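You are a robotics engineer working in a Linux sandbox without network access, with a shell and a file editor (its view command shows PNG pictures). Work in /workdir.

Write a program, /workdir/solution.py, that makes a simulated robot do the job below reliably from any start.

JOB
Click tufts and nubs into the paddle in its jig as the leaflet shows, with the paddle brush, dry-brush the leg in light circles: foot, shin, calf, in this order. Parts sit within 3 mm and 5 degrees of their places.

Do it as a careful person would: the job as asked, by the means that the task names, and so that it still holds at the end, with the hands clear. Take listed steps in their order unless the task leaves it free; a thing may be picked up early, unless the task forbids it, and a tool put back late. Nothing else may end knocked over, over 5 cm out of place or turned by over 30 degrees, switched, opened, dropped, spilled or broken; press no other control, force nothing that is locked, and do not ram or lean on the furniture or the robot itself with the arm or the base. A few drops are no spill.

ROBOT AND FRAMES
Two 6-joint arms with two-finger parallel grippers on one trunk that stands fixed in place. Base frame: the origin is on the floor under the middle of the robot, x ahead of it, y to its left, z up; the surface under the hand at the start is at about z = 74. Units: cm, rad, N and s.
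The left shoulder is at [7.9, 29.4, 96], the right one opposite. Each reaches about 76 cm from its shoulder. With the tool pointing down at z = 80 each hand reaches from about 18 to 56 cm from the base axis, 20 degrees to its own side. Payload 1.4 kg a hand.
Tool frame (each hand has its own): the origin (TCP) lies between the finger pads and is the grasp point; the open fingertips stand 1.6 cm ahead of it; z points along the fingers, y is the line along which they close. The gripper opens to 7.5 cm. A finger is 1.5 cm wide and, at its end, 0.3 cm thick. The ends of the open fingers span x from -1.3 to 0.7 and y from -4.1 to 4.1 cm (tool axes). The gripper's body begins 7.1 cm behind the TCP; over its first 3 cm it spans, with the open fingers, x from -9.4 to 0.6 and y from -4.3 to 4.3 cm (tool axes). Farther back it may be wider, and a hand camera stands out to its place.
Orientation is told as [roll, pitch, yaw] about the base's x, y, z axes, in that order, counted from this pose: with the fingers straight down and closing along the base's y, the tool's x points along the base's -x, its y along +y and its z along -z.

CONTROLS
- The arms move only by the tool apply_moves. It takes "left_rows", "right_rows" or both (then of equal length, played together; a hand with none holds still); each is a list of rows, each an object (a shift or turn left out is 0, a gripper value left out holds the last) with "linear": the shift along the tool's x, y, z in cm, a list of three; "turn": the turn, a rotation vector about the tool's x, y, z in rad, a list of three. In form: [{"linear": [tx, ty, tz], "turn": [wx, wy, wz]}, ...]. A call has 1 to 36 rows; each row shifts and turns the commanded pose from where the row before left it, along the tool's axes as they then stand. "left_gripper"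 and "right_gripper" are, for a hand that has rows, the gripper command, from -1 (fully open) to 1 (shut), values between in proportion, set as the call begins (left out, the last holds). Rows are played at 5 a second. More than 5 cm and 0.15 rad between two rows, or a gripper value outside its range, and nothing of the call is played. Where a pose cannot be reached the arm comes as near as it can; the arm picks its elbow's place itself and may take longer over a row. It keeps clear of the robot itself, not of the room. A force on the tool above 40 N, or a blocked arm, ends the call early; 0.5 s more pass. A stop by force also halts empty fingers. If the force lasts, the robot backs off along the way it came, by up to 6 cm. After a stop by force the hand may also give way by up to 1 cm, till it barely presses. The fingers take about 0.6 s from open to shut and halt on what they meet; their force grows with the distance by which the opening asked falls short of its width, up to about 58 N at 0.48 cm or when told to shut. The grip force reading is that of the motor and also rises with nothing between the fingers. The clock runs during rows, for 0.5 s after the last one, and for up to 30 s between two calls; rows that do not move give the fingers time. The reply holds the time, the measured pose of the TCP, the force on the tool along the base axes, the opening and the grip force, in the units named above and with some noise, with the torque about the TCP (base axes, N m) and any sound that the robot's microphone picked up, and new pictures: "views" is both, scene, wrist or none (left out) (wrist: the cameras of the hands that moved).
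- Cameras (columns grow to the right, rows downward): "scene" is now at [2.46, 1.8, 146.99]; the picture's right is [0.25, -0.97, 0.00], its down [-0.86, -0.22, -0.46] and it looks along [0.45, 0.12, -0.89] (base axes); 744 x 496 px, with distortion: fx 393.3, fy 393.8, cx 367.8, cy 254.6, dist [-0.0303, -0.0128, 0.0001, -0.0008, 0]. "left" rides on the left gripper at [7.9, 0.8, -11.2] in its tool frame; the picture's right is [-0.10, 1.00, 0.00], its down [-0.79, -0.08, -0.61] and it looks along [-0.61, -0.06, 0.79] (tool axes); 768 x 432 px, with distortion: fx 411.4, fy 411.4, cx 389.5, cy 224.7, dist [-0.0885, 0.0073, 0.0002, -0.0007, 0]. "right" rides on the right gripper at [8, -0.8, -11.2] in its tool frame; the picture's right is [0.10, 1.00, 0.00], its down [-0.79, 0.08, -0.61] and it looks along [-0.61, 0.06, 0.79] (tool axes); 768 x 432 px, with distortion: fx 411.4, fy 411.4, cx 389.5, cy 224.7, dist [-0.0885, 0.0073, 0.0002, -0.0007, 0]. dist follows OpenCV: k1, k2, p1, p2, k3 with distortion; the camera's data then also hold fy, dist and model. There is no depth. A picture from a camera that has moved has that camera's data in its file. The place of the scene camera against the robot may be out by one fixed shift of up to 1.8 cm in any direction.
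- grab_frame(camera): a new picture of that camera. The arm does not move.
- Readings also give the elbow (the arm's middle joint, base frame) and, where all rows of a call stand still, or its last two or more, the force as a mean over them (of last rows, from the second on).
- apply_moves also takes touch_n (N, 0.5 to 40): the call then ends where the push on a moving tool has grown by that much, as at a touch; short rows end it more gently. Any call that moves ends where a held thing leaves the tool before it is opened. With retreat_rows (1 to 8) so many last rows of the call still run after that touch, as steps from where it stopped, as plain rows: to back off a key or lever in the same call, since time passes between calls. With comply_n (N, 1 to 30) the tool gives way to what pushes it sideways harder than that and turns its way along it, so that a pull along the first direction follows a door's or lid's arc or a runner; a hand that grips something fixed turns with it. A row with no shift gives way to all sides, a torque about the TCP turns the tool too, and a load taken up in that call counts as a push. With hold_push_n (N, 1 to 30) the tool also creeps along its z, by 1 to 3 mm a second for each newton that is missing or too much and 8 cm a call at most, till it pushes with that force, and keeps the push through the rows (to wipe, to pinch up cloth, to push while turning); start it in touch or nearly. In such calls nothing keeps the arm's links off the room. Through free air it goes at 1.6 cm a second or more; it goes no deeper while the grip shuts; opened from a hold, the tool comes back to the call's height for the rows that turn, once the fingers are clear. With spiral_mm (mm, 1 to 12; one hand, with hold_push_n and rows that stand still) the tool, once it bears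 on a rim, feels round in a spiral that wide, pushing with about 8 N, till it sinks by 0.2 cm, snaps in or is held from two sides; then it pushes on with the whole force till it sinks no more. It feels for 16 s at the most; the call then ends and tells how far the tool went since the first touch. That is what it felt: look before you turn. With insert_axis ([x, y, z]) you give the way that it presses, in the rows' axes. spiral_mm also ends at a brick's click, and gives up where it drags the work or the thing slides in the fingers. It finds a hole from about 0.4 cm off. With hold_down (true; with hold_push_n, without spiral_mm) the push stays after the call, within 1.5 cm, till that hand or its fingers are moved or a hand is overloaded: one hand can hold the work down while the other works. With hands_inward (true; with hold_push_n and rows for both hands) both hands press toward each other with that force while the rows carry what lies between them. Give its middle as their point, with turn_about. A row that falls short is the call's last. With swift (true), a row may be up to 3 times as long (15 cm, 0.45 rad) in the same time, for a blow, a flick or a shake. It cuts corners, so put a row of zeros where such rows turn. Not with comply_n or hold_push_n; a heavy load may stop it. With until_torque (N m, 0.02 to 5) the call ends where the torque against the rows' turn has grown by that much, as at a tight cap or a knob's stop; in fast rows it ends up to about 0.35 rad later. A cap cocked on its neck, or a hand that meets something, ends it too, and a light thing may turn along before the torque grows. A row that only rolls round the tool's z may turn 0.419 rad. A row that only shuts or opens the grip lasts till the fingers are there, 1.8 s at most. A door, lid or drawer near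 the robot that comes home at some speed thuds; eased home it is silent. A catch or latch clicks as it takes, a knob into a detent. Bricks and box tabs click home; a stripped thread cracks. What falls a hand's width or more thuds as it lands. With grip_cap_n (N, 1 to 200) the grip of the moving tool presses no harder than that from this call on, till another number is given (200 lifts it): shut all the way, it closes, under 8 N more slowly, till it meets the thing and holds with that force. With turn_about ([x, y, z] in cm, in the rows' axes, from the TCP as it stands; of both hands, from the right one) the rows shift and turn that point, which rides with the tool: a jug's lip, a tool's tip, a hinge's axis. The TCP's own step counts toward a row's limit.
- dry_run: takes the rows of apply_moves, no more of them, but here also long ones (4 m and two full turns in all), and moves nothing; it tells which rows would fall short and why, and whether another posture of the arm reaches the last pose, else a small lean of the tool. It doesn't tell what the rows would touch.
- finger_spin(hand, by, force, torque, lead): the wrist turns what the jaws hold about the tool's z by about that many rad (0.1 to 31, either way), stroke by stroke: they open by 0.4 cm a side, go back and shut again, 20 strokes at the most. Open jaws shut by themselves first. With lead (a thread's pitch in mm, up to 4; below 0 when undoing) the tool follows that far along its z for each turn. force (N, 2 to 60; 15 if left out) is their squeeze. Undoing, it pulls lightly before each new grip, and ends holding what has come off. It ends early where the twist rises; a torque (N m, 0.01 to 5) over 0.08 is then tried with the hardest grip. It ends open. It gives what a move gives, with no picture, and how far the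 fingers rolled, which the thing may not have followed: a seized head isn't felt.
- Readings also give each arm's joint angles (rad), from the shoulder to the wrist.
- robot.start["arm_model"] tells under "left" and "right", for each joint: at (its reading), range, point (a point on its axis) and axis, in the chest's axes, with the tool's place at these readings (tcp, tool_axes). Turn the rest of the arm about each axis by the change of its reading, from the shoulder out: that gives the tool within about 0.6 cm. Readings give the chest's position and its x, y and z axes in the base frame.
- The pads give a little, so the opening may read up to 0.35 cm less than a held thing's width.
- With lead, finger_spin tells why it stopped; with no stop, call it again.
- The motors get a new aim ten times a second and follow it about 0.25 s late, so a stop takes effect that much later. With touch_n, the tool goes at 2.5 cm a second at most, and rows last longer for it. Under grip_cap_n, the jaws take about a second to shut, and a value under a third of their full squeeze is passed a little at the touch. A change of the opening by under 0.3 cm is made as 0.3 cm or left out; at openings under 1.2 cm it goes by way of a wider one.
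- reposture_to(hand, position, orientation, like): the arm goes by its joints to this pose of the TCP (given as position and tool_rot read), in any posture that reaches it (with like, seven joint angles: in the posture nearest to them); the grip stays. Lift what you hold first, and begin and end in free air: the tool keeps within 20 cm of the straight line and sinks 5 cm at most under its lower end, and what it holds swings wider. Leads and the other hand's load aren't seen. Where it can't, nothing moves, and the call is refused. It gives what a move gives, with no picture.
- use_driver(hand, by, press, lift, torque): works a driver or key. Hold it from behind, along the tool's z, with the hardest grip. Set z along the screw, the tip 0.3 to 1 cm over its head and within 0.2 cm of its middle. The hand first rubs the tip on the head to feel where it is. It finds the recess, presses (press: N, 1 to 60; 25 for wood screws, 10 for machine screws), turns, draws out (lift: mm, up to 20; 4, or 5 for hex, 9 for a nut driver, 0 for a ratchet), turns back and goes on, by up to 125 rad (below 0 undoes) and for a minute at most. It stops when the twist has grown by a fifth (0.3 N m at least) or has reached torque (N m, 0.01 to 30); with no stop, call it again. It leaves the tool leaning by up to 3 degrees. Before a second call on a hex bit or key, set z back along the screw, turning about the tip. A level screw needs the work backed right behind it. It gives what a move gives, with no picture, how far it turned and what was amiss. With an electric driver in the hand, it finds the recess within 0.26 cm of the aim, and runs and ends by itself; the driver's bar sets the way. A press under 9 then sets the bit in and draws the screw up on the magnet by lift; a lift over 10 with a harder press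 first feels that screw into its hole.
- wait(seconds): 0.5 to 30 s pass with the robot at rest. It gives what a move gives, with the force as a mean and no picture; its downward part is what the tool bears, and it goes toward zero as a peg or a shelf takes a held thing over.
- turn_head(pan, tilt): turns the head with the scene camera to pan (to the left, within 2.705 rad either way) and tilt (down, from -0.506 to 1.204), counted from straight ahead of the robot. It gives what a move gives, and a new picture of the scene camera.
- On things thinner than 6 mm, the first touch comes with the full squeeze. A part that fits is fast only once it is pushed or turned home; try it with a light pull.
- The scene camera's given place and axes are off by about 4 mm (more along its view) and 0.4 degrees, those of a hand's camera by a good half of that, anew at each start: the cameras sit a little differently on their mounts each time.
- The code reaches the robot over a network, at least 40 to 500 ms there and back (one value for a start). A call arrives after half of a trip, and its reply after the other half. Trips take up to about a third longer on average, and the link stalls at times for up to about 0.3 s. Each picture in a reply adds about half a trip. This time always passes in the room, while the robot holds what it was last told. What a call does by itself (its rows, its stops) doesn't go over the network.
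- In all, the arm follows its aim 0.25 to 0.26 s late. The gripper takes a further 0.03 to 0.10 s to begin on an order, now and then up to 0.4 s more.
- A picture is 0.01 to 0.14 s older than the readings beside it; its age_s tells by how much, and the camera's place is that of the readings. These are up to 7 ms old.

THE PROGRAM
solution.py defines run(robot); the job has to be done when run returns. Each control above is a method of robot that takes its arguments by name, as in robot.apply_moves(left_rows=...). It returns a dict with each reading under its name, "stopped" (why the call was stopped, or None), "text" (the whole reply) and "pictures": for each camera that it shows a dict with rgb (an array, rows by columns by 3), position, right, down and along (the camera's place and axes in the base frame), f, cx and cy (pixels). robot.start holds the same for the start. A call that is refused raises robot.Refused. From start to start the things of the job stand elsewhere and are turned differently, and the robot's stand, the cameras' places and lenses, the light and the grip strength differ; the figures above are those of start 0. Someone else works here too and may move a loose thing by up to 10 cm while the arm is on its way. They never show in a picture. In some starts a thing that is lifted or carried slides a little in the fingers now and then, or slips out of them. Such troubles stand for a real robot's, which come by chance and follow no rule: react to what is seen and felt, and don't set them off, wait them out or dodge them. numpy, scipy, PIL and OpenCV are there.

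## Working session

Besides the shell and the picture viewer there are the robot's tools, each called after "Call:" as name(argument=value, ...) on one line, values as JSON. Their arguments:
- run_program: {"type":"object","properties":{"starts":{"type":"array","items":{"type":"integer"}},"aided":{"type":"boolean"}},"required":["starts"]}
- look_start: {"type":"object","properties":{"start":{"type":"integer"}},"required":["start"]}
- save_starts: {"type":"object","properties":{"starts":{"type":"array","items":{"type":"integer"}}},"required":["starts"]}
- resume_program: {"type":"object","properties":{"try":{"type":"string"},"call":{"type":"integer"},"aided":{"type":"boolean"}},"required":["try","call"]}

Start 0 reads:
clock: 0.0
left_position: [33.83, 20.69, 98.5]
left_tool_rot: [0.005, -0.009, -0.009]
left_ft_force: [-0.6, -0.1, 0.4]
left_torque: [0.0, -0.04, -0.01]
left_opening: 7.49
left_gripper_force: 0.0
left_joint angles: [0.286, 0.237, 0.0, 1.539, 1.36, 1.578, 0.278]
left_elbow: [13.9, 27.7, 121.69]
right_position: [31.56, -11.42, 98.49]
right_tool_rot: [0.0, -0.009, 0.012]
right_ft_force: [1.0, -0.5, 0.0]
right_torque: [0.03, 0.01, 0.02]
right_opening: 7.49
right_gripper_force: 0.1
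right_joint angles: [0.559, 0.304, 0.0, 1.452, 1.377, 1.576, 0.546]
right_elbow: [14.38, -24.8, 121.19]
chest position: [0.01, -0.01, 96.01]
chest axes: [[1.0, 0.0004, 0.0], [-0.0004, 1.0, 0.0], [0.0, 0.0, 1.0]]
head pan, tilt: [0.25, 1.087]
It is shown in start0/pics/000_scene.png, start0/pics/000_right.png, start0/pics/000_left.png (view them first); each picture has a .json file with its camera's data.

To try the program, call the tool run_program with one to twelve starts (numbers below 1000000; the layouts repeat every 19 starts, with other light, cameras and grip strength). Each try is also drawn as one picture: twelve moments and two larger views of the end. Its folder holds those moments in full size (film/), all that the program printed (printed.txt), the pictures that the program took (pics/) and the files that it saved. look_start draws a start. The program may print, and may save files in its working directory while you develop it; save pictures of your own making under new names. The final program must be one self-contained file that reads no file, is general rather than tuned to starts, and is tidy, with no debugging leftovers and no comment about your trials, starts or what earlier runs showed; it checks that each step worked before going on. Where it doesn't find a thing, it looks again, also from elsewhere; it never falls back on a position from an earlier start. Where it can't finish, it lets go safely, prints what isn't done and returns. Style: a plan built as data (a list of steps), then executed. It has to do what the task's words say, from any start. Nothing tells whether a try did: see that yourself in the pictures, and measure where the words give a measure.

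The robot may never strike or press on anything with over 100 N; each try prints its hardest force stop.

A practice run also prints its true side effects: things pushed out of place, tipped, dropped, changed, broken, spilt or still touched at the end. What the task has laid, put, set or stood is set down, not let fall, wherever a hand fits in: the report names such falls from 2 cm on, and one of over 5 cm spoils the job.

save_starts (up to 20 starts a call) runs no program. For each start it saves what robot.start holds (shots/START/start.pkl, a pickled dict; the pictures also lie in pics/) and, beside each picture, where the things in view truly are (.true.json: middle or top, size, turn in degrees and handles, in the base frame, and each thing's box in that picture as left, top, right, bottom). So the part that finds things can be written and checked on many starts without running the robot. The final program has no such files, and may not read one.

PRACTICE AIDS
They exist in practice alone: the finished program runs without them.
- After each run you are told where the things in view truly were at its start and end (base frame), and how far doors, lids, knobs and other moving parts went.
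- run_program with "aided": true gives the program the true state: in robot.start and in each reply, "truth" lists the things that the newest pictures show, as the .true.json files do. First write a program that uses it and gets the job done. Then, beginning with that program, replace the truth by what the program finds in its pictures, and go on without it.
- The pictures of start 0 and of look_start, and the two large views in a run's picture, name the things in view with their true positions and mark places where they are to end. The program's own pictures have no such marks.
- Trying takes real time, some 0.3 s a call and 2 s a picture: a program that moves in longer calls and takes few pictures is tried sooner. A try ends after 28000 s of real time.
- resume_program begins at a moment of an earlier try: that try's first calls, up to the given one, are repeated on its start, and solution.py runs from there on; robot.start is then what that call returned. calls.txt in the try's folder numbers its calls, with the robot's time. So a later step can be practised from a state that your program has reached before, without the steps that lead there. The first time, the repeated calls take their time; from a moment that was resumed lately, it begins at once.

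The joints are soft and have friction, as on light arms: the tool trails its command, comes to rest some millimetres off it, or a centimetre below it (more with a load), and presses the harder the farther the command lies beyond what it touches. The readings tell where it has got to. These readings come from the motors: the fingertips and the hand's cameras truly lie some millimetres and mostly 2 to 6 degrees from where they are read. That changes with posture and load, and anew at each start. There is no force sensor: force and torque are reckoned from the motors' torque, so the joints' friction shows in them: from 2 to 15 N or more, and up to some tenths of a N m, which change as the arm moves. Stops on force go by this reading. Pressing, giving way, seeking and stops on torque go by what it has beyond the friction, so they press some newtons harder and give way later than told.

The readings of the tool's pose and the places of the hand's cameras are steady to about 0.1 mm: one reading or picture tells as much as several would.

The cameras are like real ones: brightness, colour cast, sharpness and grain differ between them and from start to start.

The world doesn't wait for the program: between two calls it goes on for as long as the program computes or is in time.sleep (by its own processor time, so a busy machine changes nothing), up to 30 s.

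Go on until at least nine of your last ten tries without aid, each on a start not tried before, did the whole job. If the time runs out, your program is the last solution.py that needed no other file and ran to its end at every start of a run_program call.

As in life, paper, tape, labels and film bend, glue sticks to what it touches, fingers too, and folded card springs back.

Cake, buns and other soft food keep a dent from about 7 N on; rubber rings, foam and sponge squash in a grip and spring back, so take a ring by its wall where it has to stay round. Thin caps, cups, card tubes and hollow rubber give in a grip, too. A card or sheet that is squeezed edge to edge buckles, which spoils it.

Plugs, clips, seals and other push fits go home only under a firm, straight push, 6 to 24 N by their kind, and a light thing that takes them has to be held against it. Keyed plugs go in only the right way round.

```bash
cd /workdir; ls -laR . | head -50; cat start0/pics/*.json; nproc; python3 -c "import cv2, scipy, numpy; print(cv2.__version__, scipy.__version__, numpy.__version__)"
```

```text
.:
total 16
drwxr-xr-x  4 agent agent 4096 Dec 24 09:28 .
drwxr-xr-x 22 root  root  4096 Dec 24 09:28 ..
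drwxr-xr-x  2 agent agent 4096 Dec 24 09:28 pics
drwxr-xr-x  3 agent agent 4096 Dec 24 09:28 start0

./pics:
total 8
drwxr-xr-x 2 agent agent 4096 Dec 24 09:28 .
drwxr-xr-x 4 agent agent 4096 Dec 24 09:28 ..

./start0:
total 12
drwxr-xr-x 3 agent agent 4096 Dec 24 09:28 .
drwxr-xr-x 4 agent agent 4096 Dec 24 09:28 ..
drwxr-xr-x 2 agent agent 4096 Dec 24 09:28 pics

./start0/pics:
total 1448
drwxr-xr-x 2 agent agent   4096 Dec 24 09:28 .
drwxr-xr-x 3 agent agent   4096 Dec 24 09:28 ..
-rw-r--r-- 1 agent agent    274 Jan  1  1970 000_left.json
-rw-r--r-- 1 agent agent 500058 Jan  1  1970 000_left.png
-rw-r--r-- 1 agent agent    275 Jan  1  1970 000_right.json
-rw-r--r-- 1 agent agent 400060 Jan  1  1970 000_right.png
-rw-r--r-- 1 agent agent    273 Jan  1  1970 000_scene.json
-rw-r--r-- 1 agent agent 553812 Jan  1  1970 000_scene.png
{"position": [25.82, 21.47, 109.61], "right": [0.1073, 0.9942, 0.0072], "down": [0.781, -0.0889, 0.6181], "along": [0.6152, -0.0607, -0.786], "f": 411.4, "cx": 389.5, "cy": 224.7, "fy": 411.4, "dist": [-0.0885, 0.0073, 0.0002, -0.0007, 0], "model": "radial", "age_s": 0.042}{"position": [23.54, -12.29, 109.63], "right": [-0.1073, 0.9942, 0.0008], "down": [0.7808, 0.0837, 0.6192], "along": [0.6155, 0.067, -0.7852], "f": 411.4, "cx": 389.5, "cy": 224.7, "fy": 411.4, "dist": [-0.0885, 0.0073, 0.0002, -0.0007, 0], "model": "radial", "age_s": 0.041}{"position": [2.46, 1.8, 146.99], "right": [0.2477, -0.9688, 0.0], "down": [-0.8578, -0.2193, -0.4648], "along": [0.4504, 0.1151, -0.8854], "f": 393.3, "cx": 367.8, "cy": 254.6, "fy": 393.8, "dist": [-0.0303, -0.0128, 0.0001, -0.0008, 0], "model": "radial", "age_s": 0.029}2
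4.12.0 1.16.1 2.3.5
```

View /workdir/start0/pics/000_scene.png

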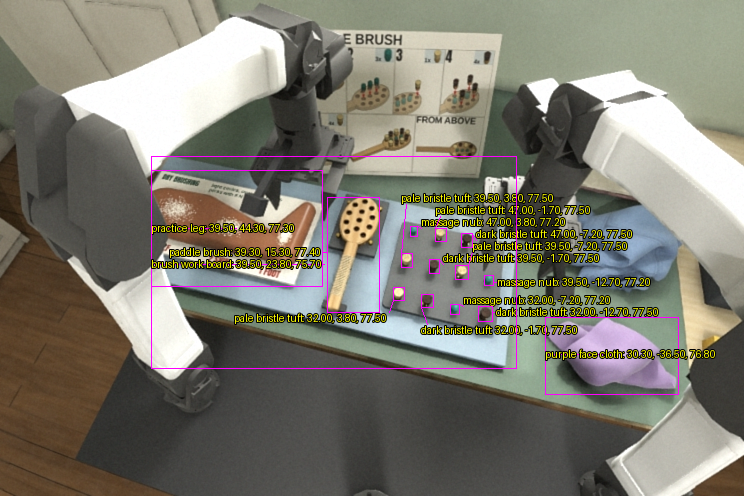

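View /workdir/start0/pics/000_right.png

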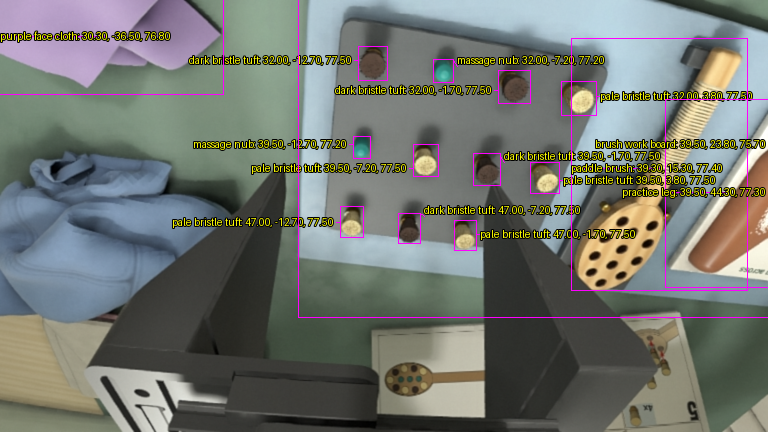

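View /workdir/start0/pics/000_left.png

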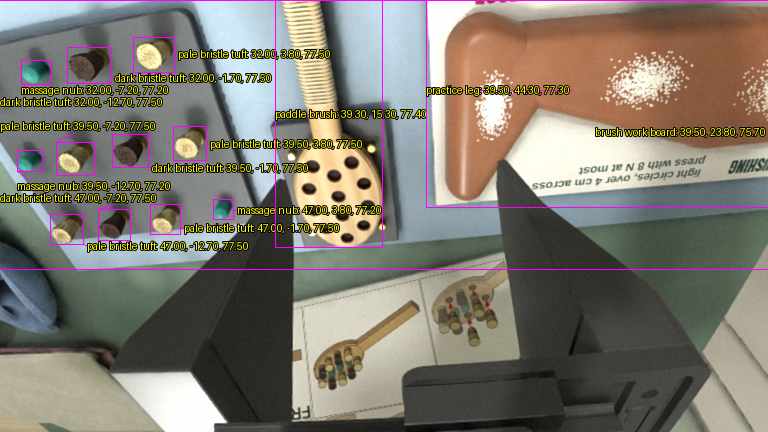

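Call:
save_starts(starts=[0,1,2,3,4,5,6,7,8,9,10,11,12,13,14,15,16,17,18])

```text
shots/0: start.pkl, pics/000_scene.true.json, pics/000_right.true.json, pics/000_left.true.json
shots/1: start.pkl, pics/000_scene.true.json, pics/000_right.true.json, pics/000_left.true.json
shots/2: start.pkl, pics/000_scene.true.json, pics/000_right.true.json, pics/000_left.true.json
shots/3: start.pkl, pics/000_scene.true.json, pics/000_right.true.json, pics/000_left.true.json
shots/4: start.pkl, pics/000_scene.true.json, pics/000_right.true.json, pics/000_left.true.json
shots/5: start.pkl, pics/000_scene.true.json, pics/000_right.true.json, pics/000_left.true.json
shots/6: start.pkl, pics/000_scene.true.json, pics/000_right.true.json, pics/000_left.true.json
shots/7: start.pkl, pics/000_scene.true.json, pics/000_right.true.json, pics/000_left.true.json
shots/8: start.pkl, pics/000_scene.true.json, pics/000_right.true.json, pics/000_left.true.json
shots/9: start.pkl, pics/000_scene.true.json, pics/000_right.true.json, pics/000_left.true.json
shots/10: start.pkl, pics/000_scene.true.json, pics/000_right.true.json, pics/000_left.true.json
shots/11: start.pkl, pics/000_scene.true.json, pics/000_right.true.json, pics/000_left.true.json
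shots/12: start.pkl, pics/000_scene.true.json, pics/000_right.true.json, pics/000_left.true.json
shots/13: start.pkl, pics/000_scene.true.json, pics/000_right.true.json, pics/000_left.true.json
shots/14: start.pkl, pics/000_scene.true.json, pics/000_right.true.json, pics/000_left.true.json
shots/15: start.pkl, pics/000_scene.true.json, pics/000_right.true.json, pics/000_left.true.json
shots/16: start.pkl, pics/000_scene.true.json, pics/000_right.true.json, pics/000_left.true.json
shots/17: start.pkl, pics/000_scene.true.json, pics/000_right.true.json, pics/000_left.true.json
shots/18: start.pkl, pics/000_scene.true.json, pics/000_right.true.json, pics/000_left.true.json
```

```bash
cd /workdir; ls -R shots/0; cat shots/0/pics/000_scene.true.json; python3 -c "
import pickle
d=pickle.load(open('shots/0/start.pkl','rb'))
for k,v in d.items():
    if k=='pictures':
        for c,p in v.items(): print(c,{a:b for a,b in p.items() if a!='rgb'})
    else: print(k,':',v)
"
```

```text
shots/0:
pics
start.pkl

shots/0/pics:
000_left.json
000_left.png
000_left.true.json
000_right.json
000_right.png
000_right.true.json
000_scene.json
000_scene.png
000_scene.true.json
{"time_s": 0.0, "things": [{"name": "massage nub", "centre": [32.0, -7.2, 77.2], "size": [1.4, 1.4, 2.6], "yaw": -90.0, "tilt": 0, "foot_top_z": [75.8, 78.5], "box": [450, 304, 459, 314]}, {"name": "massage nub", "centre": [39.5, -12.7, 77.2], "size": [1.4, 1.4, 2.6], "yaw": -90.0, "tilt": 0, "foot_top_z": [75.8, 78.5], "box": [484, 275, 493, 285]}, {"name": "massage nub", "centre": [47.0, 3.8, 77.2], "size": [1.4, 1.4, 2.6], "yaw": -90.0, "tilt": 0, "foot_top_z": [75.8, 78.5], "box": [410, 226, 417, 236]}, {"name": "pale bristle tuft", "centre": [32.0, 3.8, 77.5], "size": [1.8, 1.8, 3.3], "yaw": -90.0, "tilt": 0, "foot_top_z":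 [75.9, 79.2], "box": [393, 287, 404, 300]}, {"name": "dark bristle tuft", "centre": [39.5, -1.7, 77.5], "size": [1.8, 1.8, 3.3], "yaw": -90.0, "tilt": 0, "foot_top_z": [75.9, 79.2], "box": [429, 259, 439, 273]}, {"name": "pale bristle tuft", "centre": [47.0, -12.7, 77.5], "size": [1.8, 1.8, 3.3], "yaw": -90.0, "tilt": 0, "foot_top_z": [75.9, 79.2]}, {"name": "dark bristle tuft", "centre": [32.0, -12.7, 77.5], "size": [1.8, 1.8, 3.3], "yaw": -90.0, "tilt": 0, "foot_top_z": [75.9, 79.2], "box": [478, 306, 492, 321]}, {"name": "pale bristle tuft", "centre": [39.5, -7.2, 77.5], "size": [1.8, 1.8, 3.3], "yaw": -90.0, "tilt": 0, "foot_top_z": [75.9, 79.2], "box": [455, 265, 468, 279]}, {"name": "dark bristle tuft", "centre": [47.0, -7.2, 77.5], "size": [1.8, 1.8, 3.3], "yaw": -90.0, "tilt": 0, "foot_top_z": [75.9, 79.2], "box": [461, 233, 472, 247]}, {"name": "pale bristle tuft", "centre": [47.0, -1.7, 77.5], "size": [1.8, 1.8, 3.3], "yaw": -90.0, "tilt": 0, "foot_top_z": [75.9, 79.2], "box": [435, 228, 446, 241]}, {"name": "dark bristle tuft", "centre": [32.0, -1.7, 77.5], "size": [1.8, 1.8, 3.3], "yaw": -90.0, "tilt": 0, "foot_top_z": [75.9, 79.2], "box": [421, 294, 433, 307]}, {"name": "pale bristle tuft", "centre": [39.5, 3.8, 77.5], "size": [1.8, 1.8, 3.3], "yaw": -90.0, "tilt": 0, "foot_top_z": [75.9, 79.2], "box": [401, 253, 412, 267]}, {"name": "paddle brush", "centre": [39.3, 15.3, 77.4], "size": [7.9, 26.5, 1.6], "yaw": -90.0, "tilt": 0, "foot_top_z": [76.6, 78.2], "handles": [[33.5, 15.3, 77.4]], "box": [327, 197, 379, 312]}, {"name": "practice leg", "centre": [39.5, 44.3, 77.3], "size": [40.0, 20.0, 3.8], "yaw": -90.0, "tilt": 0, "foot_top_z": [75.4, 79.2], "box": [151, 170, 322, 286]}, {"name": "brush work board", "centre": [39.5, 23.8, 75.7], "size": [84.0, 31.0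, 3.5], "yaw": -90.0, "tilt": 0, "foot_top_z": [74.0, 77.5], "box": [151, 156, 516, 368]}, {"name": "purple face cloth", "centre": [30.3, -36.5, 76.8], "corners": [[26.0, -30.4, 76.2], [26.8, -48.0, 74.3], [32.5, -45.1, 76.5], [32.5, -25.3, 74.3]], "top_z": 81.8, "own_corners": [[32.5, -25.3, 74.3], [36.1, -37.0, 74.5], [26.8, -48.0, 74.3], [36.6, -34.8, 78.6]], "lies_open": 0.21, "box": [545, 317, 678, 394]}]}stopped : None
text : clock: 0.0
left_position: [33.83, 20.69, 98.5]
left_tool_rot: [0.005, -0.009, -0.009]
left_ft_force: [-0.6, -0.1, 0.4]
left_torque: [0.0, -0.04, -0.01]
left_opening: 7.49
left_gripper_force: 0.0
left_joint angles: [0.286, 0.237, 0.0, 1.539, 1.36, 1.578, 0.278]
left_elbow: [13.9, 27.7, 121.69]
right_position: [31.56, -11.42, 98.49]
right_tool_rot: [0.0, -0.009, 0.012]
right_ft_force: [1.0, -0.5, 0.0]
right_torque: [0.03, 0.01, 0.02]
right_opening: 7.49
right_gripper_force: 0.1
right_joint angles: [0.559, 0.304, 0.0, 1.452, 1.377, 1.576, 0.546]
right_elbow: [14.38, -24.8, 121.19]
chest position: [0.01, -0.01, 96.01]
chest axes: [[1.0, 0.0004, 0.0], [-0.0004, 1.0, 0.0], [0.0, 0.0, 1.0]]
head pan, tilt: [0.25, 1.087]
clock : 0.0
left_position : [33.83, 20.69, 98.5]
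left_tool_rot : [0.005, -0.009, -0.009]
left_ft_force : [-0.6, -0.1, 0.4]
left_torque : [0.0, -0.04, -0.01]
left_opening : 7.49
left_gripper_force : 0.0
left_joint angles : [0.286, 0.237, 0.0, 1.539, 1.36, 1.578, 0.278]
left_elbow : [13.9, 27.7, 121.69]
right_position : [31.56, -11.42, 98.49]
right_tool_rot : [0.0, -0.009, 0.012]
right_ft_force : [1.0, -0.5, 0.0]
right_torque : [0.03, 0.01, 0.02]
right_opening : 7.49
right_gripper_force : 0.1
right_joint angles : [0.559, 0.304, 0.0, 1.452, 1.377, 1.576, 0.546]
right_elbow : [14.38, -24.8, 121.19]
chest position : [0.01, -0.01, 96.01]
chest axes : [[1.0, 0.0004, 0.0], [-0.0004, 1.0, 0.0], [0.0, 0.0, 1.0]]
head pan, tilt : [0.25, 1.087]
scene {'position': array([  2.46,   1.8 , 146.99]), 'right': array([ 0.2477, -0.9688,  0.    ]), 'down': array([-0.8578, -0.2193, -0.4648]), 'along': array([ 0.4504,  0.1151, -0.8854]), 'f': 393.3, 'cx': 367.8, 'cy': 254.6, 'fy': 393.8, 'dist': array([-0.0303, -0.0128,  0.0001, -0.0008,  0.    ]), 'model': 'radial', 'age_s': 0.029}
right {'position': array([ 23.54, -12.29, 109.63]), 'right': array([-1.073e-01,  9.942e-01,  8.000e-04]), 'down': array([0.7808, 0.0837, 0.6192]), 'along': array([ 0.6155,  0.067 , -0.7852]), 'f': 411.4, 'cx': 389.5, 'cy': 224.7, 'fy': 411.4, 'dist': array([-0.0885,  0.0073,  0.0002, -0.0007,  0.    ]), 'model': 'radial', 'age_s': 0.041}
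left {'position': array([ 25.82,  21.47, 109.61]), 'right': array([0.1073, 0.9942, 0.0072]), 'down': array([ 0.781 , -0.0889,  0.6181]), 'along': array([ 0.6152, -0.0607, -0.786 ]), 'f': 411.4, 'cx': 389.5, 'cy': 224.7, 'fy': 411.4, 'dist': array([-0.0885,  0.0073,  0.0002, -0.0007,  0.    ]), 'model': 'radial', 'age_s': 0.042}
arm_model : {'left': {'at': [0.28588, 0.23719, 0.0, 1.53868, 1.35909, 1.5776, 0.27698], 'range': [[-2.58309, 3.01942], [-1.53589, 2.05949], [0.0, 0.0], [0.03491, 3.05433], [-1.53589, 1.53589], [0.03491, 3.10669], [-2.05949, 2.05949]], 'point': [[6.0, 30.0, -4.09], [7.92, 29.43, 0.0], [7.92, 29.43, 0.0], [13.87, 27.68, 25.66], [38.06, 20.58, 26.55], [41.89, 19.45, 19.17], [38.13, 20.58, 15.62]], 'axis': [[0.0, 0.0, -1.0], [0.282, 0.9594, 0.0], [0.0, 0.0, 0.0], [0.282, 0.9594, 0.0], [0.282, 0.9594, 0.0], [0.9594, -0.282, 0.0066], [-0.0083, -0.0047, 1.0]], 'slides': [False, False, False, False, False, False, False], 'tcp': [33.84, 20.68, 2.48], 'tool_axes': [[-0.9999, 0.0088, -0.0082], [0.0088, 1.0, 0.0047], [0.0083, 0.0047, -1.0]]}, 'right': {'at': [0.55816, 0.30351, 0.0, 1.45281, 1.37759, 1.57516, 0.54681], 'range': [[-2.58309, 3.01942], [-1.53589, 2.05949], [0.0, 0.0], [0.03491, 3.05433], [-1.53589, 1.53589], [0.03491, 3.10669], [-2.05949, 2.05949]], 'point': [[6.0, -30.0, -4.09], [7.7, -28.94, 0.0], [7.7, -28.94, 0.0], [14.39, -24.76, 25.19], [35.75, -11.42, 26.57], [39.15, -9.3, 19.2], [35.83, -11.39, 15.64]], 'axis': [[0.0, 0.0, 1.0], [-0.5296, 0.8482, 0.0], [0.0, 0.0, 0.0], [-0.5296, 0.8482, 0.0], [-0.5296, 0.8482, 0.0], [-0.8482, -0.5296, -0.0075], [0.0087, 0.0002, -1.0]], 'slides': [False, False, False, False, False, False, False], 'tcp': [31.55, -11.44, 2.5], 'tool_axes': [[-0.9999, -0.0114, -0.0087], [-0.0114, 0.9999, 0.0001], [0.0087, 0.0002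, -1.0]]}}
```

```bash
cd /workdir; mkdir -p v; python3 -c "
from PIL import Image
for g in range(4):
    im=Image.new('RGB',(744*2,496*3))
    for i in range(6):
        s=g*6+i
        if s>18: break
        im.paste(Image.open(f'shots/{s}/pics/000_scene.png'),((i%2)*744,(i//2)*496))
    im.save(f'v/g{g}.png')
"
```

```text
(no output)
```

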